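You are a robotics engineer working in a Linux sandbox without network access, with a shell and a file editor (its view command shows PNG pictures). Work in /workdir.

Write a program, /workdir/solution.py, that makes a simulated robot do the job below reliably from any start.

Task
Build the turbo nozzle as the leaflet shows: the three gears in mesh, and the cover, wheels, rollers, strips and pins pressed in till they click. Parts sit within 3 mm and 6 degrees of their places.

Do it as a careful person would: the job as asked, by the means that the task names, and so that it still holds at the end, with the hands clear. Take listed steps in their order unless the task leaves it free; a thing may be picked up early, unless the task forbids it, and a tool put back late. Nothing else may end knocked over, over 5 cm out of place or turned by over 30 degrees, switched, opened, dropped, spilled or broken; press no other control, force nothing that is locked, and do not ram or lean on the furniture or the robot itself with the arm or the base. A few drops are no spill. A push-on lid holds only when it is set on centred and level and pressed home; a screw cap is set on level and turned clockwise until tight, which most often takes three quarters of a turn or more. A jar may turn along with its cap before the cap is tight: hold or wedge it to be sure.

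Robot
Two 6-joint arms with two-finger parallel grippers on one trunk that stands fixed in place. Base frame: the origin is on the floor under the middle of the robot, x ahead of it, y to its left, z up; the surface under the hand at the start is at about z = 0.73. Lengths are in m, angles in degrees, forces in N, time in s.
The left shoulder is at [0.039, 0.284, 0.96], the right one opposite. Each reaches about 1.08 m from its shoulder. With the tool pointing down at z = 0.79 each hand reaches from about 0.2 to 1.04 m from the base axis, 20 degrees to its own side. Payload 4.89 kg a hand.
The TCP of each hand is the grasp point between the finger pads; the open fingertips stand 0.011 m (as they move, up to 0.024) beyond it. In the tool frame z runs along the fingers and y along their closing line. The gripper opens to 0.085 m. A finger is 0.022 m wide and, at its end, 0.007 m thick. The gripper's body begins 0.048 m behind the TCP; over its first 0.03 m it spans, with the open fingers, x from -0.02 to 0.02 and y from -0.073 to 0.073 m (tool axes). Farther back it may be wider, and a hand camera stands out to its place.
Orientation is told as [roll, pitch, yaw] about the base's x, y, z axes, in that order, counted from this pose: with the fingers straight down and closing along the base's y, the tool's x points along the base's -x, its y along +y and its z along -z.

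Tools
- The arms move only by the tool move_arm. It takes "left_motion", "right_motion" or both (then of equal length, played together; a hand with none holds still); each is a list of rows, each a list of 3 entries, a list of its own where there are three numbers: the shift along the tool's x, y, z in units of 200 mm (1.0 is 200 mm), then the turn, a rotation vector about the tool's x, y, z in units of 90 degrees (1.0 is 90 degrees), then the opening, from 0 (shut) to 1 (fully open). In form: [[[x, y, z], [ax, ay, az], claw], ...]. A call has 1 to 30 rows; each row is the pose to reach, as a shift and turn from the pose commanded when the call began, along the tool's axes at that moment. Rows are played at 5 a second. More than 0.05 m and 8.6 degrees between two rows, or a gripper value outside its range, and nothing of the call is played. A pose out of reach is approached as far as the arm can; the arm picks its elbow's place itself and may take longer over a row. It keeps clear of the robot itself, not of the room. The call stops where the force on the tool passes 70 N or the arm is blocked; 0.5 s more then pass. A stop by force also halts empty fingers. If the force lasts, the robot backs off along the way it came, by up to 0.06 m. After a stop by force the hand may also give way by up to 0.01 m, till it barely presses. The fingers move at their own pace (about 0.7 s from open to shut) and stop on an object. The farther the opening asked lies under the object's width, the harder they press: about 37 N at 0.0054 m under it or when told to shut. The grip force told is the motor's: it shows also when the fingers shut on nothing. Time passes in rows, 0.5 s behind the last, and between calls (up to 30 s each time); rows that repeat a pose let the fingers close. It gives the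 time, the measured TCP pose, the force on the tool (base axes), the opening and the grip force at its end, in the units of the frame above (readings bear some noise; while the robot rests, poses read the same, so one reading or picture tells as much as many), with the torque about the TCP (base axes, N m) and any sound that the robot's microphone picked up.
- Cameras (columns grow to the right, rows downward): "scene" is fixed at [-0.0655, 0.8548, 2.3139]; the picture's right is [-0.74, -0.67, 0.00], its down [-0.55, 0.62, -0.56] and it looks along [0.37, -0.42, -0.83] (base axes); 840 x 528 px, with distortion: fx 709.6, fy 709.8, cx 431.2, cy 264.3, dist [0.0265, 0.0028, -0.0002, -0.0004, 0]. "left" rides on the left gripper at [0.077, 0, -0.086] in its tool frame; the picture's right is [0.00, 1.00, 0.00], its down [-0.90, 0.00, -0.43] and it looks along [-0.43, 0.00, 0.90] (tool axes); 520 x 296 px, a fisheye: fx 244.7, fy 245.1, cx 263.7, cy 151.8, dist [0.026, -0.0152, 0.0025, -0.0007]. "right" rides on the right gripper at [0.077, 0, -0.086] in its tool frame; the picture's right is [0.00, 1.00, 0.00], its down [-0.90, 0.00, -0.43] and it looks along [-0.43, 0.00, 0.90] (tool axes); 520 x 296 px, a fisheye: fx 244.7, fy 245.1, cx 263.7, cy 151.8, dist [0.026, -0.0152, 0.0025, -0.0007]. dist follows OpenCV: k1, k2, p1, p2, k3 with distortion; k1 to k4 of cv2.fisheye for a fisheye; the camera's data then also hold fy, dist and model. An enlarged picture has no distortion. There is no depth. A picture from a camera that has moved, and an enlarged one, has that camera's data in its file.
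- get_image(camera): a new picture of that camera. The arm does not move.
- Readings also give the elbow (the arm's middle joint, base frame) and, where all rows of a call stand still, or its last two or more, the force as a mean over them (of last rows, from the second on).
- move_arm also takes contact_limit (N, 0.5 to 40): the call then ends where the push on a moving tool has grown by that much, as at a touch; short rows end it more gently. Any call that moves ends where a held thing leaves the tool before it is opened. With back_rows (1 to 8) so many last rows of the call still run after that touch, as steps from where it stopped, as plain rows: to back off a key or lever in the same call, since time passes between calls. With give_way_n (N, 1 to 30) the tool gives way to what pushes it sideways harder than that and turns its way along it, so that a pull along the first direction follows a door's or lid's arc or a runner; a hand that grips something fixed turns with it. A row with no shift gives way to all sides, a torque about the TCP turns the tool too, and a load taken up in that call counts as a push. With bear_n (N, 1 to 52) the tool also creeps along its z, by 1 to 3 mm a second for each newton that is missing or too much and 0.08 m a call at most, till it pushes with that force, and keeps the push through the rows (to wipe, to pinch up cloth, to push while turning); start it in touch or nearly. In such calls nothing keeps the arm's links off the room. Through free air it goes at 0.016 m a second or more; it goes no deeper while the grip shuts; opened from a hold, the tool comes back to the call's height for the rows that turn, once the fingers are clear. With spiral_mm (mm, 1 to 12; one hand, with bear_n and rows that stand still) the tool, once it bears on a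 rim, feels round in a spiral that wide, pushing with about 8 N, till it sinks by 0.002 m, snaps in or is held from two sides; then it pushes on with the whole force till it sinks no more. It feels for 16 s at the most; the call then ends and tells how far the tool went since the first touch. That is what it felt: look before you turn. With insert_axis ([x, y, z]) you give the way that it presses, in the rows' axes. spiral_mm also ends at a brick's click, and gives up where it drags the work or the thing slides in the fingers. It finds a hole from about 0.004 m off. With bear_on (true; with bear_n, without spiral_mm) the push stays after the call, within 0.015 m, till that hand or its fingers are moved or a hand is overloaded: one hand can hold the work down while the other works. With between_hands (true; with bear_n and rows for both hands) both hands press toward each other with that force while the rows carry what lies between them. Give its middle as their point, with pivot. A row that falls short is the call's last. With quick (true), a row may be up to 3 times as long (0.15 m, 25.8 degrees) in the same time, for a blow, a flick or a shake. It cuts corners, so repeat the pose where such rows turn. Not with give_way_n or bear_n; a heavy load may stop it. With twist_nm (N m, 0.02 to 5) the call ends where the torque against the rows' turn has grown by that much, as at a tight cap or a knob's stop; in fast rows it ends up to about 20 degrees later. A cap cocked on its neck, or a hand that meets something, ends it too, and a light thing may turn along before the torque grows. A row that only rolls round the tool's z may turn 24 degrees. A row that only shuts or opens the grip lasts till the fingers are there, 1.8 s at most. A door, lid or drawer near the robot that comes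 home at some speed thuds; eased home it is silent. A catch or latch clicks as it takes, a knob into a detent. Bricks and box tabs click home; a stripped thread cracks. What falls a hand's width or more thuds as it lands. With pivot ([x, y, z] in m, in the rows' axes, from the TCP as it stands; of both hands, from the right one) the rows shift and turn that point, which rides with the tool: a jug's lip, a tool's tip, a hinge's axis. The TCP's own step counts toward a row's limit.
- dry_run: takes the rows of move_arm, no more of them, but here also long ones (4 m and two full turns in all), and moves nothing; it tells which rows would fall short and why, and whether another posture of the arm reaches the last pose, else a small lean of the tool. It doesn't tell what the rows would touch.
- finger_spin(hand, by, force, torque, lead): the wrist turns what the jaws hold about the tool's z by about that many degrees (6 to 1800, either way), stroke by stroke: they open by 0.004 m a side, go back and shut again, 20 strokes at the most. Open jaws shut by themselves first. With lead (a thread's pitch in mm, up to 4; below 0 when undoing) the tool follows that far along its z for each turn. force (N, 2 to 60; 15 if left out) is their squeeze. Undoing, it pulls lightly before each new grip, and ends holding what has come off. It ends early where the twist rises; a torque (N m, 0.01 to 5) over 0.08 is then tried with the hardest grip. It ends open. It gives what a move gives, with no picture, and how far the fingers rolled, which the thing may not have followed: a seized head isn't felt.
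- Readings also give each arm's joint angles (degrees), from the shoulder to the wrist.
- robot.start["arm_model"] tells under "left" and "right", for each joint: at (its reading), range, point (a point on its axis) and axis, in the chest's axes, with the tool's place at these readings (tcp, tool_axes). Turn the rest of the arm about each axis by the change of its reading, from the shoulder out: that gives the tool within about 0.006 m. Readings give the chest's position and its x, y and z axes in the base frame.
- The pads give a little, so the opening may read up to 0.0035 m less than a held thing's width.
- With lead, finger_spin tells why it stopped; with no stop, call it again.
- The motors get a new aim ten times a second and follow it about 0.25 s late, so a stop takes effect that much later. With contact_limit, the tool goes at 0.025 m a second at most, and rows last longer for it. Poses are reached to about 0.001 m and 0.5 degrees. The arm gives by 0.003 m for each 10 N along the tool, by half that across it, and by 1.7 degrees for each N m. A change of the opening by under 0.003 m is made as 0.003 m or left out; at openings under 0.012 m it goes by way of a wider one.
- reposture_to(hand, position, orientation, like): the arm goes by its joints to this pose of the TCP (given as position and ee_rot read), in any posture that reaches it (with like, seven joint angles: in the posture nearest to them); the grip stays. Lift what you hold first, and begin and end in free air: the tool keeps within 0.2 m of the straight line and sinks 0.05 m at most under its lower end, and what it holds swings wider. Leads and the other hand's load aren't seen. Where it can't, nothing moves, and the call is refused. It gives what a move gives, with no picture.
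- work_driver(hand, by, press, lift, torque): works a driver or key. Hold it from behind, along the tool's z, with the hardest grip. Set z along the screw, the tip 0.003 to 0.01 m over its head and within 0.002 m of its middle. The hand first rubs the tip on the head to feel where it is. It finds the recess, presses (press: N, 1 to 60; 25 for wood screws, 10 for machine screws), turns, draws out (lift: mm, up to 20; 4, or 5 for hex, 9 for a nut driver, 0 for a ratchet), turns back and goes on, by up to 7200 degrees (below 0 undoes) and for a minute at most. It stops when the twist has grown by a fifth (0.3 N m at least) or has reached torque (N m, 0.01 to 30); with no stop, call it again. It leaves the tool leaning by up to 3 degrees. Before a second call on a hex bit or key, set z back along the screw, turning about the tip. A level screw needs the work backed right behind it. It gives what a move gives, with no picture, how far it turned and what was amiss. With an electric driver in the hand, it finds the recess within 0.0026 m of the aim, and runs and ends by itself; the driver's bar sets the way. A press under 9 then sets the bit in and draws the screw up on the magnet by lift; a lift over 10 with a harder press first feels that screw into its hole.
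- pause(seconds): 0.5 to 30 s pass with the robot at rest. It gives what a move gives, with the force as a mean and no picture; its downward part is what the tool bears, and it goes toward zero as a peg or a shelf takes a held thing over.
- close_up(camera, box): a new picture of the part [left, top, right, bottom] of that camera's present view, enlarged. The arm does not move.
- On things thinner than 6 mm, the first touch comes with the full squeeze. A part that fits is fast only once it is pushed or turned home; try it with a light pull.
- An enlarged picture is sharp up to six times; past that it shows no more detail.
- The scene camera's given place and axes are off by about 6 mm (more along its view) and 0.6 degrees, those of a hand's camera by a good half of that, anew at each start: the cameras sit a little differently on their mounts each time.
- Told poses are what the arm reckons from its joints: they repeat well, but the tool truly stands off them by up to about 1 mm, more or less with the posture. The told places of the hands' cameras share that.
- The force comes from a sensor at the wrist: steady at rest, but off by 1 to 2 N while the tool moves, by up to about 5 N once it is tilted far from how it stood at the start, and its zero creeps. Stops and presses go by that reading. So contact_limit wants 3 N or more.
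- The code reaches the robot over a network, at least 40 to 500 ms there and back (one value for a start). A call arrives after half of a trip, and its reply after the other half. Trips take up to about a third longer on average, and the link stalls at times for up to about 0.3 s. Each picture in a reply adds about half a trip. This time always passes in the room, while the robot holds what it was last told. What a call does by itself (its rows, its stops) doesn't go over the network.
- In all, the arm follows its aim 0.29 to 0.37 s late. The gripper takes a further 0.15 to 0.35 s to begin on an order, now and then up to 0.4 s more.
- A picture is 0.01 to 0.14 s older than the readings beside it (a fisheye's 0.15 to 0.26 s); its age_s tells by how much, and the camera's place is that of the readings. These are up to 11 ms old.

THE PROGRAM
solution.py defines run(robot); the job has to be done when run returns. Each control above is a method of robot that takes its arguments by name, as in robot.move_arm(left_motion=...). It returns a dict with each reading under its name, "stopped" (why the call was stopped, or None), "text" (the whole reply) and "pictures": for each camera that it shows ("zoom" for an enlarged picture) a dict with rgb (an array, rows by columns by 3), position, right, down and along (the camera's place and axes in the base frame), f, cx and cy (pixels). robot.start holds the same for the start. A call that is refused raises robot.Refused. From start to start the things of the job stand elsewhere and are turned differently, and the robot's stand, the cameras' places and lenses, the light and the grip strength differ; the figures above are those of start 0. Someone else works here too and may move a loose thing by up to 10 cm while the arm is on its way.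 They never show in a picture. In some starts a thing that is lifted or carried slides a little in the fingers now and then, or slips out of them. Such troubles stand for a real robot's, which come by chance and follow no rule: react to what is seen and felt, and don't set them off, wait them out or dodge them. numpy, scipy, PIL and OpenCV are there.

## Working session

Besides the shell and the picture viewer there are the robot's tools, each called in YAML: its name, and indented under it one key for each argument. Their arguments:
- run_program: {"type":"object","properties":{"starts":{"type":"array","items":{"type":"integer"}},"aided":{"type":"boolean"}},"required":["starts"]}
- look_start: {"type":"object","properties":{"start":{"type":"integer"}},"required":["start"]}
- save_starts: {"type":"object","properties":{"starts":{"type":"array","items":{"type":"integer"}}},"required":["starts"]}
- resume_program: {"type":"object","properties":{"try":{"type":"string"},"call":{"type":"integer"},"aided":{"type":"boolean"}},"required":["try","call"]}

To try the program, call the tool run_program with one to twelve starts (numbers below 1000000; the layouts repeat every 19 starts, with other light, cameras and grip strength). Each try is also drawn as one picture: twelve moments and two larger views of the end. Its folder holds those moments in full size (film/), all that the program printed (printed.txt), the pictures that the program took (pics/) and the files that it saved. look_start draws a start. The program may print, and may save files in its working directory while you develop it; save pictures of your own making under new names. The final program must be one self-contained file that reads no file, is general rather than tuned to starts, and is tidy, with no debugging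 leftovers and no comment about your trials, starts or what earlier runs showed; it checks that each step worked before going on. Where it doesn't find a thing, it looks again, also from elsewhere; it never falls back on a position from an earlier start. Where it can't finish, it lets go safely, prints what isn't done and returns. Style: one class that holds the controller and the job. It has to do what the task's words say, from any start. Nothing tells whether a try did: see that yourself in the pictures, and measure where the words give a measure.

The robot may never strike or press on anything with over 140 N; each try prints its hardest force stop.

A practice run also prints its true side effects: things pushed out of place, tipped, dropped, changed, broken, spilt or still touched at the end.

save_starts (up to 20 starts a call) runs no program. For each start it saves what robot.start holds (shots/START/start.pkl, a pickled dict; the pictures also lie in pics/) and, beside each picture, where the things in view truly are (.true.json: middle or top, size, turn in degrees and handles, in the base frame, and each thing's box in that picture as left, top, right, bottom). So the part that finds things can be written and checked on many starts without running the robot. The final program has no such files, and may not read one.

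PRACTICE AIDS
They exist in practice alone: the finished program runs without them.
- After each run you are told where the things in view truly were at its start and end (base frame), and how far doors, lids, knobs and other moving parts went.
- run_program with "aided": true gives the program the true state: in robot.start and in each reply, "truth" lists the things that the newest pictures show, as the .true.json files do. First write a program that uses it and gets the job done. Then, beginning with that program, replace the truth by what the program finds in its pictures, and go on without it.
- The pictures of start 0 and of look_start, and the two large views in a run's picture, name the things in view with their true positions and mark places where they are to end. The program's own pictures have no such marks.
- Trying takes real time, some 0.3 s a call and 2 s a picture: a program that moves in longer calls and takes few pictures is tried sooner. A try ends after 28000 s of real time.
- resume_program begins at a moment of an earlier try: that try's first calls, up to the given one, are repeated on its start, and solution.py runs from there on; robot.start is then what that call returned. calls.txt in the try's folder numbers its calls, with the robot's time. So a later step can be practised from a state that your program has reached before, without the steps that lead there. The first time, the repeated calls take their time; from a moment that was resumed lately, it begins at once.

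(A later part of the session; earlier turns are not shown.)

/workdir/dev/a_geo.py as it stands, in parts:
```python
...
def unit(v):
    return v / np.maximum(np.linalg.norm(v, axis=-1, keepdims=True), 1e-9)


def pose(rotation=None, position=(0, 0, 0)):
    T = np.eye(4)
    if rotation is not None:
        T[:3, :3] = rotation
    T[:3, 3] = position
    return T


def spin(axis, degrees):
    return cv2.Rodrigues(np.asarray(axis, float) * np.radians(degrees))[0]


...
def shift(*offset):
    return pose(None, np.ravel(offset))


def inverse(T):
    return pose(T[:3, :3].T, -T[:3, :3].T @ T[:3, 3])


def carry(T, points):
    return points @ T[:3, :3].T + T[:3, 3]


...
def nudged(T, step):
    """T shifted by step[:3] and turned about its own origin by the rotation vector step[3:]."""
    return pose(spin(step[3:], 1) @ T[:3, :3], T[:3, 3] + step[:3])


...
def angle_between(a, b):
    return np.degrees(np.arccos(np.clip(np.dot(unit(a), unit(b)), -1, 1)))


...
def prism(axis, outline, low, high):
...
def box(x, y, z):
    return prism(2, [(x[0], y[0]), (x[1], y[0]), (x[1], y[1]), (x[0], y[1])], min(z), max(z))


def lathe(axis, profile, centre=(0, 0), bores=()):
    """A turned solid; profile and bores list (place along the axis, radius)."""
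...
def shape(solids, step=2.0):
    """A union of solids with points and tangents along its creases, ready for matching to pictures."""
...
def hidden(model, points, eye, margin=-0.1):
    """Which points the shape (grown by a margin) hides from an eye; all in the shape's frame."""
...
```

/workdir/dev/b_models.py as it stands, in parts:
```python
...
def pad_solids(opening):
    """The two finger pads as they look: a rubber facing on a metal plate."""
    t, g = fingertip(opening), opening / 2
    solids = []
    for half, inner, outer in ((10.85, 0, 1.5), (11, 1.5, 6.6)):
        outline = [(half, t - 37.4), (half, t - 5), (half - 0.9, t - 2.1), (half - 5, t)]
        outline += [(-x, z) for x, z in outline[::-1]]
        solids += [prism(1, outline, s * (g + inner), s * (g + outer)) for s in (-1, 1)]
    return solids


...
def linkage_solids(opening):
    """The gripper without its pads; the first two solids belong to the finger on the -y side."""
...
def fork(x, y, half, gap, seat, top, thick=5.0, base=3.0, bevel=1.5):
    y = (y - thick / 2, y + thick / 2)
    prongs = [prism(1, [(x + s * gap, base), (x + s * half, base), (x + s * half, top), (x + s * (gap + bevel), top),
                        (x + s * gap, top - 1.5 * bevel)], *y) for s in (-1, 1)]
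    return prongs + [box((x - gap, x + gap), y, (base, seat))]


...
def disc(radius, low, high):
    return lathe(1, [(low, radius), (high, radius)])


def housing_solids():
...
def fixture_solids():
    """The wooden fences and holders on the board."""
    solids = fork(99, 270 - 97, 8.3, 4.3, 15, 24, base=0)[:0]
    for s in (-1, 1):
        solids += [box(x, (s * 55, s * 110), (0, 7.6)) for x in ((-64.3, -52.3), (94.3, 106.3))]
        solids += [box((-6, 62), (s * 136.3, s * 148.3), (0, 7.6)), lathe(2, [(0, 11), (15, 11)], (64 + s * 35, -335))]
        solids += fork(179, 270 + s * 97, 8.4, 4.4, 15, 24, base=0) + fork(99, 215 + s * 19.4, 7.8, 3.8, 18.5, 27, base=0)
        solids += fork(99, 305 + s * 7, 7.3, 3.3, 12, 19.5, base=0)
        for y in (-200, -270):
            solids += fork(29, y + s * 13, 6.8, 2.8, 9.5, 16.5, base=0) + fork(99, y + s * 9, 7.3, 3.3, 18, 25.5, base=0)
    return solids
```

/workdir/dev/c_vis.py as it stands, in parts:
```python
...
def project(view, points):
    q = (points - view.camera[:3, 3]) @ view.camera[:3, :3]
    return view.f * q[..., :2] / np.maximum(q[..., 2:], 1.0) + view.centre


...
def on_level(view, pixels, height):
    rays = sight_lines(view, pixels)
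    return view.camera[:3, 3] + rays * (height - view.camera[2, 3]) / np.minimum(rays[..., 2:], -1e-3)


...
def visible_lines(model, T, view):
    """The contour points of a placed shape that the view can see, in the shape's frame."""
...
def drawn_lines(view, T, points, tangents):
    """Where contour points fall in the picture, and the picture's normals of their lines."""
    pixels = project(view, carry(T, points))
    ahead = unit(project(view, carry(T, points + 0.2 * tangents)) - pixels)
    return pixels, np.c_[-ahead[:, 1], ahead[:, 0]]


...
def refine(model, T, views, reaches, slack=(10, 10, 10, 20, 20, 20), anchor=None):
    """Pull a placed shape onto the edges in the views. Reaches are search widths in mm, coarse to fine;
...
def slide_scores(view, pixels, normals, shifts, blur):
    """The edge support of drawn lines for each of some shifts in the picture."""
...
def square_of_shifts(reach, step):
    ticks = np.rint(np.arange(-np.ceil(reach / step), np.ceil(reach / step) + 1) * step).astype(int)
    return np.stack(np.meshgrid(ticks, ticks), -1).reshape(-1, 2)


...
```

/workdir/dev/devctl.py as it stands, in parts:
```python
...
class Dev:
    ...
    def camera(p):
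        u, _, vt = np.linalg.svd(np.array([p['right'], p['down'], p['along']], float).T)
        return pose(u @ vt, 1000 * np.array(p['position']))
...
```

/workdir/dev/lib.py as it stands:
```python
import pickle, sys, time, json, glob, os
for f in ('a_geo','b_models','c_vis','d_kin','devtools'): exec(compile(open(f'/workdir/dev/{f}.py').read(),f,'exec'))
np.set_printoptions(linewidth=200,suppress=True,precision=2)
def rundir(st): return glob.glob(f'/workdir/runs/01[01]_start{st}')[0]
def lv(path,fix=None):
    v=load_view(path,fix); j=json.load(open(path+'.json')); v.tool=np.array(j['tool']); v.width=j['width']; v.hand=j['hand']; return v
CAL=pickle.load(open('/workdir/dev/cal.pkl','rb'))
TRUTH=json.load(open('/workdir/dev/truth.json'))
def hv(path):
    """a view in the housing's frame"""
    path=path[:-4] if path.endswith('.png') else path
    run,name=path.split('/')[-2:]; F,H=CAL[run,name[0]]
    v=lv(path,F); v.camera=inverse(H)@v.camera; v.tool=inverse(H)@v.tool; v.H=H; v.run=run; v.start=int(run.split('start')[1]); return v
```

View /tmp/o.png

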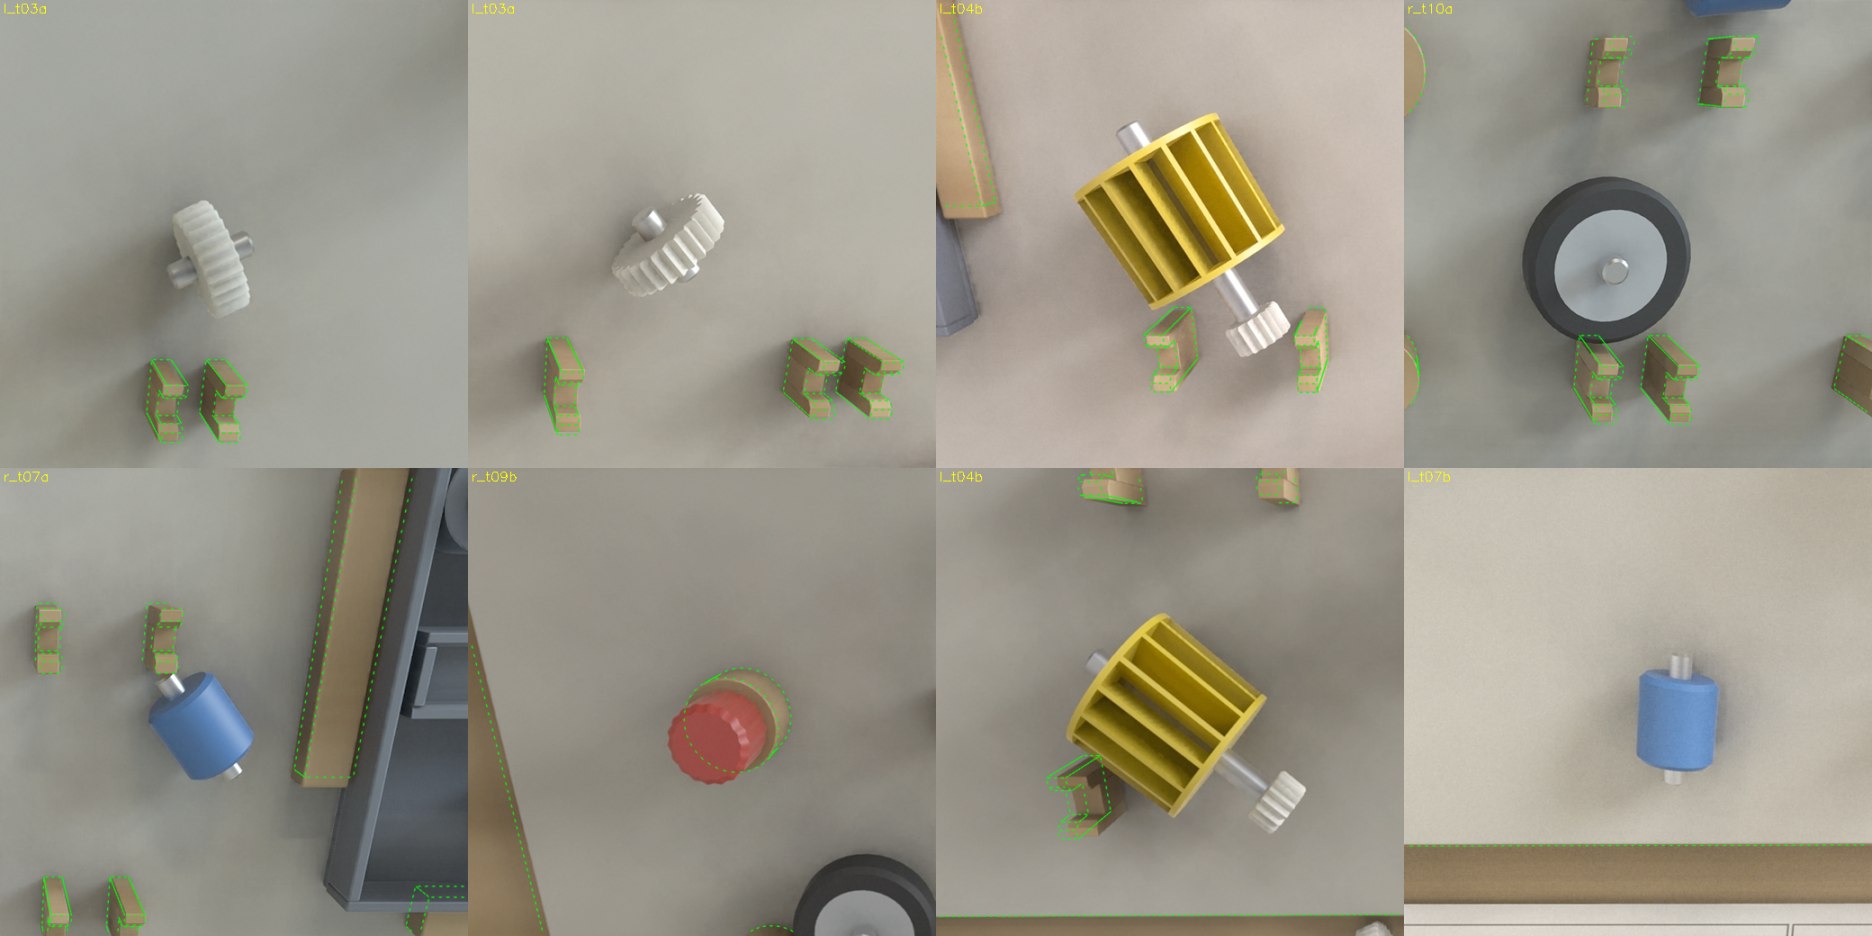

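```bash
cd /workdir; python3 - <<'E'
s=open('dev/b_models.py').read()
s=s.replace("    solids = fork(99, 270 - 97, 8.3, 4.3, 15, 24, base=0)[:0]\n","    solids = []\n").replace("box((-6, 62), (s * 136.3","box((-5.5, 64), (s * 136.3").replace("fork(179, 270 + s * 97, 8.4, 4.4, 15, 24, base=0) + fork(99, 215 + s * 19.4, 7.8, 3.8, 18.5, 27, base=0)","fork(179, 270 + s * 97, 9, 4.4, 15, 25, 6, 0) + fork(99, 215 + s * 19.4, 7.8, 3.8, 18.5, 27, base=0)")
open('dev/b_models.py','w').write(s)
E
cat > /tmp/t.py <<'E'
exec(open('/workdir/dev/lib.py').read())
import collections
S=collections.defaultdict(list)
g=np.stack(np.meshgrid(np.arange(0,520,4),np.arange(0,520,4)),-1)
for st in (0,2,4,7,9,11,12,13,14,15,16,18):
  for n in 'lr':
    ref=None
    for f in sorted(glob.glob(f'runs/012_start{st}/{n}_[st]*.png')):
        v=hv(f); P=on_level(v,g,0); c=np.log(v.rgb[::4,::4].astype(float)+1)
        hous=(np.abs(P[...,0]-40)<125)&(np.abs(P[...,1])<160)
        b=(P[...,0]>-70)&(P[...,0]<215)&(np.abs(P[...,1])<395)&~hous
        t=((P[...,0]<-85)|(P[...,0]>230)|(np.abs(P[...,1])>410))&~((P[...,0]>230)&(np.abs(P[...,1])<300))
        ch=lambda c: np.stack([c[...,0]-c[...,1],c[...,2]-c[...,1],c[...,1]],-1)
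        c=ch(c)
        if b.mean()>.25:
            B=np.median(c[b],0); 
            if ref is None: ref=B
            S['board-ref'].append(B-ref)
            if t.mean()>.15: S['wood'].append(np.median(c[t],0)-B); S['wood5'].append(np.percentile(c[t],5,axis=0)-B); S['wood95'].append(np.percentile(c[t],95,axis=0)-B)
            S['board5'].append(np.percentile(c[b],10,axis=0)-B); S['board90'].append(np.percentile(c[b],90,axis=0)-B)
            if '_t' in f:
                tr=TRUTH[str(st)][int(f[-7:-5])]; p=project(v,carry(inverse(v.H),1000*np.array(tr['centre'])))
                m=np.linalg.norm(g-p,axis=-1)<(25 if 'wheel' not in tr['name'] else 60)
                for q in (20,50,85): 
                    o=np.argsort(c[m][:,2]); k=len(o)*q//100
                    S[tr['name']+str(q)].append(np.median(c[m][o[k-4:k+5]],0)-B)
    print(st,n,ref,end=' | ')
print()
for k,a in sorted(S.items()): a=np.array(a); print('%-24s'%k,len(a),np.percentile(a,3,axis=0),np.median(a,0),np.percentile(a,97,axis=0))
E
python3 /tmp/t.py
```

```text
0 l [-0.01 -0.09  4.88] | 0 r [-0.02 -0.08  4.6 ] | 2 l [ 0.05 -0.08  4.74] | 2 r [ 0.09 -0.1   4.63] | 4 l [ 0.06 -0.14  4.89] | 4 r [ 0.07 -0.13  4.88] | 7 l [ 0.12 -0.19  4.82] | 7 r [ 0.09 -0.18  4.53] | 9 l [ 0.04 -0.11  4.91] | 9 r [ 0.08 -0.12  4.6 ] | 11 l [ 0.04 -0.1   4.82] | 11 r [ 0.05 -0.09  4.64] | 12 l [ 0.02 -0.13  4.76] | 12 r [ 0.16 -0.18  4.62] | 13 l [ 0.13 -0.15  4.8 ] | 13 r [ 0.06 -0.09  4.64] | 14 l [ 0.1  -0.09  4.93] | 14 r [ 0.06 -0.07  4.61] | 15 l [ 0.03 -0.08  4.75] | 15 r [ 0.09 -0.1   4.62] | 16 l [ 0.06 -0.12  5.01] | 16 r [ 0.04 -0.11  4.68] | 18 l [ 0.07 -0.12  4.77] | 18 r [ 0.05 -0.1   4.6 ] | 
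board-ref                330 [-0.02 -0.01 -0.16] [0.   0.   0.01] [0.02 0.02 0.22]
board5                   330 [-0.3  -1.12 -1.06] [-0.02 -0.04 -0.42] [-0.01 -0.01 -0.12]
board90                  330 [0.01 0.01 0.04] [0.04 0.03 0.15] [0.2  0.21 0.28]
bristle strip20          25 [-0.04  0.02 -1.53] [-0.01  0.09 -1.14] [ 0.06  0.13 -0.9 ]
bristle strip50          25 [-0.07  0.03 -1.23] [-0.03  0.09 -1.08] [ 0.02  0.12 -0.87]
bristle strip85          25 [-0.07  0.05 -1.17] [-0.04  0.08 -1.  ] [-0.01  0.1  -0.8 ]
brush roll20             18 [ 0.4  -0.84 -0.97] [ 0.53 -0.48 -0.72] [ 0.6  -0.31 -0.61]
brush roll50             18 [ 0.56 -0.82 -0.64] [ 0.59 -0.73 -0.48] [ 0.62 -0.68 -0.39]
brush roll85             18 [ 0.52 -1.01 -0.39] [ 0.57 -0.86 -0.2 ] [ 0.61 -0.68 -0.09]
clear turbine cover20    21 [-0.31  0.19 -0.28] [-0.28  0.2  -0.17] [-0.25  0.22  0.  ]
clear turbine cover50    21 [-0.31  0.18 -0.27] [-0.29  0.2  -0.16] [-0.25  0.21  0.01]
clear turbine cover85    21 [-0.32  0.18 -0.25] [-0.29  0.2  -0.14] [-0.26  0.22  0.02]
idler gear20             22 [-0.03 -0.08 -0.31] [-0.   -0.01 -0.  ] [0.04 0.04 0.27]
idler gear50             22 [-0.04 -0.03 -0.1 ] [-0.01  0.01  0.15] [0.01 0.04 0.4 ]
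idler gear85             22 [-0.07  0.01  0.17] [-0.03  0.04  0.4 ] [-0.01  0.06  0.64]
large rear wheel20       44 [-0.07  0.06 -1.2 ] [-0.05  0.09  0.  ] [-0.01  0.12  0.12]
large rear wheel50       44 [-0.08  0.07 -0.95] [-0.06  0.1   0.12] [-0.04  0.12  0.26]
large rear wheel85       44 [-0.08 -0.01 -0.29] [-0.06  0.1   0.18] [0.04 0.12 0.31]
nozzle sole20            24 [-0.01 -0.03 -0.61] [-0.01 -0.01 -0.54] [ 0.01  0.   -0.45]
nozzle sole50            24 [-0.02 -0.02 -0.46] [-0.01 -0.   -0.37] [ 0.01  0.   -0.3 ]
nozzle sole85            24 [-0.02 -0.02 -0.33] [-0.01 -0.   -0.23] [ 0.    0.01 -0.19]
red lock pin20           33 [ 0.9  -0.11 -1.18] [ 1.01 -0.03 -0.96] [ 1.1  0.  -0.8]
red lock pin50           33 [ 0.93 -0.06 -1.  ] [ 1.   -0.02 -0.86] [ 1.06  0.01 -0.63]
red lock pin85           33 [ 0.57 -0.06 -0.93] [ 0.92 -0.   -0.68] [ 1.01  0.06 -0.38]
small blue roller20      41 [-0.57  0.53 -0.59] [-0.52  0.57 -0.41] [-0.48  0.6  -0.18]
small blue roller50      41 [-0.58  0.53 -0.54] [-0.53  0.58 -0.33] [-0.47  0.61 -0.12]
small blue roller85      41 [-0.58  0.5  -0.45] [-0.5   0.56 -0.26] [-0.39  0.59 -0.  ]
white bearing block20    30 [-0.02 -0.05 -0.59] [ 0.   -0.01 -0.24] [ 0.03  0.01 -0.12]
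white bearing block50    30 [-0.02 -0.05 -0.4 ] [-0.01  0.   -0.04] [0.02 0.02 0.26]
white bearing block85    30 [-0.02 -0.01 -0.04] [-0.01  0.01  0.24] [0.01 0.04 0.4 ]
wood                     136 [ 0.15 -0.31 -0.45] [ 0.17 -0.29 -0.15] [ 0.19 -0.25 -0.  ]
wood5                    136 [-0.32 -0.37 -1.2 ] [ 0.13 -0.33 -0.42] [ 0.17 -0.3  -0.18]
wood95                   136 [ 0.18 -0.27 -0.22] [ 0.21 -0.23 -0.01] [0.39 0.21 0.17]
yellow turbine20         24 [ 0.18 -3.32 -1.42] [ 0.22 -2.11 -1.14] [ 0.28 -0.84 -0.84]
yellow turbine50         24 [ 0.12 -2.83 -1.13] [ 0.22 -2.18 -0.71] [ 0.28 -0.87  0.08]
yellow turbine85         24 [ 0.1  -1.49 -0.21] [ 0.12 -1.08  0.21] [ 0.16 -0.87  0.42]
```

```bash
cd /workdir; cat > dev/b_parts.py <<'E'


def part_kinds():
    """For each kind of part: its shape, its paints, its symmetries, the sides it can rest on and its places."""
    flat_ways = [np.eye(3), spin(X, 90), spin(Y, 90), spin(X, 180)]
    round_ways = [np.eye(3), spin(X, 90), spin(X, 65)]
    half_turn = [np.eye(3), spin(Z, 180)]

    def kind(name, solids, paints, rests, twins, places, turned=False, clicks=False, step=1.5):
        model = shape(solids, step)
        low, high = model.corners.min(0), model.corners.max(0)
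        return Record(name=name, model=model, paints=paints, rests=rests, twins=twins, places=places, turned=turned,
                      clicks=clicks, middle=(low + high) / 2, radius=np.linalg.norm(high - low) / 2)

    sole = [box((-28, -25), (-110, 110), (-12.6, 9.7))]
    for s in (-1, 1):
        sole += [box((s * 15, s * 28), (-110, 110), (9.7, 12.7)), box((-15, 15), (s * 88, s * 110), (9.7, 12.7)),
                 box((-25, 25), (s * 107, s * 110), (-12.6, 9.7)), box((25, 28), (s * 55, s * 110), (-12.6, 9.7)),
                 lathe(2, [(-12.6, 12.5), (-8.4, 12.5)], (0, s * 122), bores=[(-8.4, 7)]),
                 box((s * 17.5, s * 25.5), (-40, 40), (12.7, 13.3))]
    cover = [box((-26, 26), (-50, 50), (13.5, 16.4)), box((23.1, 26), (-50, 50), (-16.4, 13.5))]
    cover += [box((-26, 23.1), (s * 47.1, s * 50), (-16.4, 13.5)) for s in (-1, 1)]
    return [
        kind('bearing block', fork(0, 0, 13, 4.4, 1, 17, 13, -17, 1.4), ['white'], flat_ways, half_turn,
             [shift(0, s * 97, 20) for s in (1, -1)]),
        kind('idler gear', [disc(12.4, -4, 4), rod(3, -9.5, 9.5)], ['white'], round_ways, half_turn,
             [shift(30.6, -34, 25)], turned=True, step=1.2),
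        kind('turbine', [disc(20, -15.6, 15.6), rod(3.5, -30, 23), disc(7.3, -38, -30)], ['yellow'],
             [np.eye(3), spin(X, 20), spin(X, 65), spin(X, -90), spin(X, -60)], [np.eye(3)], [shift(52.1, -0.3, 25)], turned=True),
        kind('brush roll', [disc(12.2, -86.4, 86.4), disc(8, -90, 90), rod(4, -103, 103), disc(16.4, -38, -30)],
             ['orange'], [np.eye(3)], [np.eye(3)], [shift(0, 0, 25)], turned=True, step=2.5),
        kind('cover', cover, ['glass'], flat_ways + [spin(Y, -90)], [np.eye(3)], [shift(54.6, 0, 32.9)], clicks=True, step=2.5),
        kind('roller', [rod(9, -10, 10, 1.2), rod(2.5, -15.5, 15.5)], ['blue'], round_ways[:2] + [spin(X, 50)], half_turn,
             [shift(-39, s * 80, 34.6) for s in (1, -1)], turned=True, clicks=True, step=1.2),
        kind('bristle strip', [box((-5.6, 5.6), (-35, 35), (-10, 10)), box((-3, 3), (-32.8, 32.8), (10, 24))], ['black'],
             flat_ways[:3] + [spin(Y, 65), spin(Y, 115), spin(X, 18) @ spin(Y, 90), spin(X, -18) @ spin(Y, 90)], half_turn,
             [shift(36, s * 92, 21) for s in (1, -1)], clicks=True, step=2),
        kind('wheel', [rod(19, -6, 6, 1.5, bores=[(-6, 13), (6, 13)]), rod(3, -11.5, 11.5)], ['black', 'grey'],
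             round_ways, half_turn, [shift(70.1, s * 88, 27) for s in (1, -1)], turned=True, clicks=True),
        kind('sole', sole, ['red', 'black', 'grey'], [np.eye(3)], [np.eye(3)], [shift(0, 0, 29.3)], step=3),
        kind('lock pin', [lathe(1, [(-9, 8.8), (7.5, 8.8), (9, 7.4)]), lathe(1, [(-23, 1.6), (-21.1, 2.9), (-9, 2.9)])],
             ['red'], [np.eye(3), spin(X, 90), spin(X, -90), spin(X, 22), spin(X, -25)], [np.eye(3)],
             [pose(spin(X, 90), (0, s * 122, 29.9)) for s in (1, -1)], turned=True, clicks=True, step=1.2),
    ]
E
cat > dev/e_find.py <<'E'


# ---------------------------------------------------------------- finding parts by their paint
# A paint is a range of log(red / green) and log(blue / green), both counted from the board's grey,
# and a range of log brightness counted from the bare surface nearby.

PAINTS = {'red': ((0.62, 9), (-0.35, 0.3), (-9, 9)), 'orange': ((0.42, 0.8), (-9, -0.38), (-9, 9)),
          'yellow': ((0.0, 0.36), (-9, -0.7), (-9, 9)), 'blue': ((-9, -0.32), (0.38, 9), (-9, 9)),
          'glass': ((-0.45, -0.16), (0.05, 0.34), (-0.6, 9)), 'black': ((-0.11, 0.06), (-0.02, 0.17), (-9, -0.62)),
          'grey': ((-0.11, -0.01), (0.05, 0.16), (-0.62, 9)), 'white': ((-0.08, 0.07), (-0.09, 0.07), (0.1, 9))}
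WOOD = np.array([0.17, -0.29, -0.15])
SHRINK = 2


def tints(view):
    """Log red / green, log blue / green and log green of a picture, at reduced size."""
    small = cv2.resize(view.rgb.astype(np.float32), None, fx=1 / SHRINK, fy=1 / SHRINK, interpolation=cv2.INTER_AREA)
    red, green, blue = cv2.split(np.log(cv2.GaussianBlur(small, (0, 0), 0.8) + 1))
    return np.dstack([red - green, blue - green, green])


def small_pixels(view):
    rows, columns = np.indices(np.array(view.rgb.shape[:2]) // SHRINK)
    return (np.dstack([columns, rows]) + 0.5) * SHRINK - 0.5


def on_board(points, margin=0.0):
    return (points[..., 0] > BOARD_X[0] - margin) & (points[..., 0] < BOARD_X[1] + margin) & \
        (np.abs(points[..., 1]) < BOARD_Y[1] + margin)


def level_at(points):
    return np.where(on_board(points), 0.0, TABLE_LEVEL)


def pixels_per_mm(view, point):
    return view.f / max((point - view.camera[:3, 3]) @ view.camera[:3, 2], 1.0)


def stencil(view, solids, T, corner=(0, 0), cell=SHRINK, size=None):
    """The area that placed solids cover in the view, on a grid of cells that starts at a corner."""
    mask = np.zeros(np.array(view.rgb.shape[:2]) // SHRINK if size is None else size[::-1], np.uint8)
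    for solid in solids:
        pixels = np.clip((project(view, carry(T, solid.corners)) - corner + 0.5) / cell - 0.5, -4000, 4000)
        cv2.fillConvexPoly(mask, cv2.convexHull(np.rint(pixels * 8).astype(np.int32)), 1, cv2.LINE_8, 3)
    return mask


def grown(mask, cells):
    return cv2.dilate(mask.astype(np.uint8), cv2.getStructuringElement(cv2.MORPH_ELLIPSE, (2 * int(cells) + 1,) * 2))


def paint_view(view, grey, blocked):
    """Add to a view a mask for each paint; blocked marks the pixels that show known things."""
    tint = tints(view) - np.r_[grey, 0].astype(np.float32)
    pixels = small_pixels(view)
    scale = pixels_per_mm(view, on_level(view, np.array(view.rgb.shape[1::-1]) / 2, 0)) / SHRINK
    wood = np.abs(tint[..., :2] - WOOD[:2]).max(-1) < 0.09
    bare = ((np.abs(tint[..., :2]).max(-1) < 0.05) | wood) & ~blocked
    light = tint[..., 2] - WOOD[2] * wood
    usual = np.median(light[bare]) if bare.mean() > 0.03 else np.median(light) + 0.6
    ground = np.clip(np.where(bare, light - usual, 0) * 100 + 128, 0, 255).astype(np.uint8)
    tint[..., 2] -= usual + (cv2.medianBlur(ground, 2 * min(int(22 * scale), 100) + 1) - 128.0) / 100
    view.paints = {name: cv2.inRange(tint, *(tuple(float(v) for v in ends) for ends in zip(*ranges))) > 0
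                   for name, ranges in PAINTS.items()}
    over_table = ~on_board(on_level(view, pixels, 0), 3) & ~on_board(on_level(view, pixels, TABLE_LEVEL), 3)
    view.paints['white'] |= over_table & (np.abs(tint[..., :2] + (0, 0.02)).max(-1) < 0.09) & (tint[..., 2] > -0.55)
    view.blocked, view.scale = blocked, scale
    return view


def paint_of(view, kind):
    return np.any([view.paints[name] for name in kind.paints], 0) & ~view.blocked


def paint_scores(view, kind, T, shifts):
    """For each shift in the picture: the painted share of the part's area less that of a band around it."""
    cell = max(1.0, kind.radius ** 0.5 / 2.6 * pixels_per_mm(view, T[:3, 3]))
    pixels = project(view, carry(T, kind.model.corners))
    corner = pixels.min(0) - 3 * cell
    size = np.minimum((pixels.max(0) - corner) / cell + 4, 200).astype(int)
    inside = stencil(view, kind.model.solids, T, corner, cell, size)
    if kind.name not in view.maps:
        seen = np.pad(np.dstack([paint_of(view, kind), ~view.blocked]).astype(np.float32), ((1, 1), (1, 1), (0, 0)))
        view.maps[kind.name] = seen
    seen, shares = view.maps[kind.name], []
    for mask in (inside, grown(inside, 2) - inside):
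        spots = (np.argwhere(mask)[:, ::-1] + 0.5) * cell + corner - 0.5
        spots = spots[::1 + len(spots) // 150]
        columns, rows = (np.clip(((spots[:, i] + shifts[:, i:i + 1] + 0.5) // SHRINK).astype(int) + 1, 0,
                                 seen.shape[1 - i] - 1) for i in (0, 1))
        painted, counted = seen.reshape(-1, 2)[rows * seen.shape[1] + columns].sum(1).T
        shares.append(painted / np.maximum(counted, 0.6 * len(spots) + 1e-6))
    return shares[0] - shares[1]


def resting_pose(kind, R, spot):
    """The part, turned by R, standing on the surface under a spot."""
    T = pose(R, spot - R @ kind.middle)
    corners = carry(T, kind.model.corners)
    return shift(0, 0, np.max(level_at(corners) - corners[:, 2])) @ T


def guesses(view, kind, pixel, reach, rotations, count):
    """The best few poses for a part that shows within reach (mm) of a pixel."""
    found = []
    for R in rotations:
        T = resting_pose(kind, R, on_level(view, pixel, 5.0))
        T = resting_pose(kind, R, on_level(view, pixel, carry(T, kind.middle)[2]))
        scale = pixels_per_mm(view, T[:3, 3])
        step = max(1.0, kind.radius ** 0.5 / 3 * scale)
        shifts = square_of_shifts(reach * scale, max(2 * step, reach * scale / 6))
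        best = shifts[np.argmax(paint_scores(view, kind, T, shifts))]
        shifts = best + square_of_shifts(max(3 * step, reach * scale / 6), step)
        scores = 0.6 * paint_scores(view, kind, T, shifts)
        points, tangents = visible_lines(kind.model, T, view)
        if len(points) > 8:
            every = 1 + len(points) // 120
            pixels, normals = drawn_lines(view, T, points[::every], tangents[::every])
            scores += slide_scores(view, pixels, normals, shifts, max(2.0, min(1.5 * step, 8.0))) / len(pixels)
        middle = carry(T, kind.middle)
        moved = on_level(view, project(view, middle) + shifts[np.argmax(scores)], middle[2])
        found.append((scores.max(), shift(moved - middle) @ T))
    chosen = []
    for _, T in sorted(found, key=lambda item: -item[0]):
        if len(chosen) < count and all(apart(kind, T, other)[1] > 22 for other in chosen):
            chosen.append(T)
    return chosen


def apart(kind, A, B):
    """The distance and the least angle between two poses of a part."""
    turns = [A[:3, :3] @ twin for twin in kind.twins]
    if kind.turned:
        angle = min(angle_between(R[:, 1], B[:3, 1]) for R in turns)
    else:
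        angle = min(np.degrees(np.arccos(np.clip((np.sum(R * B[:3, :3]) - 1) / 2, -1, 1))) for R in turns)
    return np.linalg.norm(A[:3, 3] - B[:3, 3]), angle


@lru_cache(maxsize=None)
def resting_rotations(name):
    kind = KINDS[name]
    rotations = []
    for rest in kind.rests:
        for yaw in np.arange(0, 360, 6 if kind.radius > 80 else 10 if kind.radius > 35 else 15):
            T = pose(spin(Z, yaw) @ rest)
            if all(apart(kind, T, other)[1] > 5.5 for other in rotations):
                rotations.append(T)
    return [T[:3, :3] for T in rotations]


def deepened(kind, T, views):
    """The pose moved along the first view's line of sight to where the last view agrees best."""
    points, tangents = visible_lines(kind.model, T, views[-1])
    if len(views) < 2 or len(points) < 8:
        return T
    ray = unit(T[:3, 3] - views[0].camera[:3, 3])
    steps = np.arange(-24, 14.1, 1.5)
    shifts = project(views[-1], T[:3, 3] + steps[:, None] * ray) - project(views[-1], T[:3, 3])
    shifts = np.rint(shifts).astype(int)
    pixels, normals = drawn_lines(views[-1], T, points, tangents)
    scores = slide_scores(views[-1], pixels, normals, shifts, 5.0) / len(points)
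    scores += 0.6 * paint_scores(views[-1], kind, T, shifts) - 0.003 * np.abs(steps)
    return shift(steps[np.argmax(scores)] * ray) @ T


def rated(kind, fit, views):
    """A finding with a score that tells how well its edges and its paint show."""
    still = np.zeros((1, 2), int)
    paint = np.mean([paint_scores(view, kind, fit.T, still)[0] for view in views])
    corners = carry(fit.T, kind.model.corners)
    gap = np.min(corners[:, 2] - np.where(on_board(corners, -2), 0, TABLE_LEVEL))
    score = fit.share + 0.5 * paint - 0.04 * max(-gap - 2.5, 0)
    return Record(kind=kind, T=fit.T, score=score, share=fit.share, paint=paint, gap=gap, close=len(views) > 1)


def fitted(kind, T, views):
    coarse = kind.radius ** 0.5 / 1.6
    slack = (8, 8, 8, 20, 20, 20) if len(views) > 1 else (8, 8, 1.5, 6, 6, 20)
    return rated(kind, refine(kind.model, T, views, (coarse, 0.65 * coarse, 1.2, 0.7), slack), views)


def identify(kind, views, pixel, reach):
    """The best pose for a part of a kind near a pixel of the first view."""
    starts = guesses(views[0], kind, pixel, reach, resting_rotations(kind.name), 5 if len(views) > 1 else 2)
    best = max((fitted(kind, deepened(kind, T, views), views) for T in starts), key=lambda thing: thing.score)
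    if len(views) > 1:
        lean = min(15.0, 500 / kind.radius)
        starts = [nudged(best.T, np.r_[0, 0, 0, lean * axis]) for axis in (X, -X, Y, -Y, 0 * Z)]
        best = max([best] + [fitted(kind, T, views) for T in starts], key=lambda thing: thing.score)
    return best
E
cat >> dev/lib.py <<'E'
for f in ('b_parts','e_find'): exec(compile(open(f'/workdir/dev/{f}.py').read(),f,'exec'))
cv2.setNumThreads(1)
KINDS={k.name:k for k in part_kinds()}
HOUSING=shape(housing_solids())
LEAFLET=prism(1,[(LEAFLET_FOOT-4,TABLE_LEVEL),(WALL,TABLE_LEVEL),(LEAFLET_RIDGE+40,LEAFLET_HEIGHT+4),(LEAFLET_RIDGE-4,LEAFLET_HEIGHT+4)],-LEAFLET_HALF-4,LEAFLET_HALF+4)
LEAF=shape([LEAFLET],50)
def kind_of(t):
    for w in ('block','idler','cover','turbine','brush','roller','strip','wheel','sole','pin'):
        if w in t['name']: return [k for n,k in KINDS.items() if w in n][0]
GREY={}
def pv(path):
    v=hv(path); key=(v.run,v.hand)
    if key not in GREY:
        w=hv(f'/workdir/runs/{v.run}/{v.hand[0]}_h0'); P=on_level(w,small_pixels(w),0)
        m=on_board(P,-8)&((np.abs(P[...,1])>160)|(P[...,0]>115)); GREY[key]=np.median(tints(w)[m],0)[:2]
    px=small_pixels(v)[1::3,1::3]
    leaf=hidden(LEAF,on_level(v,px,TABLE_LEVEL).reshape(-1,3),v.camera[:3,3]).reshape(px.shape[:2])
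    leaf=cv2.resize(leaf.astype(np.uint8),(260,260),interpolation=cv2.INTER_NEAREST)
    blocked=grown(leaf|stencil(v,pad_solids(v.width)+linkage_solids(round(v.width))[:4],v.tool)|stencil(v,HOUSING.solids,np.eye(4)),2)>0
    return paint_view(v,GREY[key],blocked)
COL=dict(red=(0,0,255),orange=(0,128,255),yellow=(0,255,255),blue=(255,0,0),glass=(255,255,0),black=(255,0,255),grey=(0,255,0),white=(255,255,255))
def paintpic(v):
    im=(cv2.resize(v.rgb[:,:,::-1],(260,260),interpolation=cv2.INTER_AREA)*0.6).astype(np.uint8)
    for n,c in COL.items(): im[v.paints[n]&~v.blocked]=c
    im[v.blocked]//=2
    return im
def grid(ims,cols):
    ims=list(ims)+[0*ims[0]]*(-len(ims)%cols); return np.vstack([np.hstack(ims[i:i+cols]) for i in range(0,len(ims),cols)])
E
cat > /tmp/t.py <<'E'
exec(open('/workdir/dev/lib.py').read())
ims=[]
for st in (0,7,12,14):
    for f in sorted(glob.glob(f'runs/012_start{st}/?_s??.png')):
        if f[-7:-4]!='s10' or 'l_' in f: ims.append(paintpic(pv(f)))
cv2.imwrite('/tmp/o.png',grid(ims,7))
E
time python3 /tmp/t.py
```

```text
real	0m2.128s
user	0m1.890s
sys	0m0.215s
```

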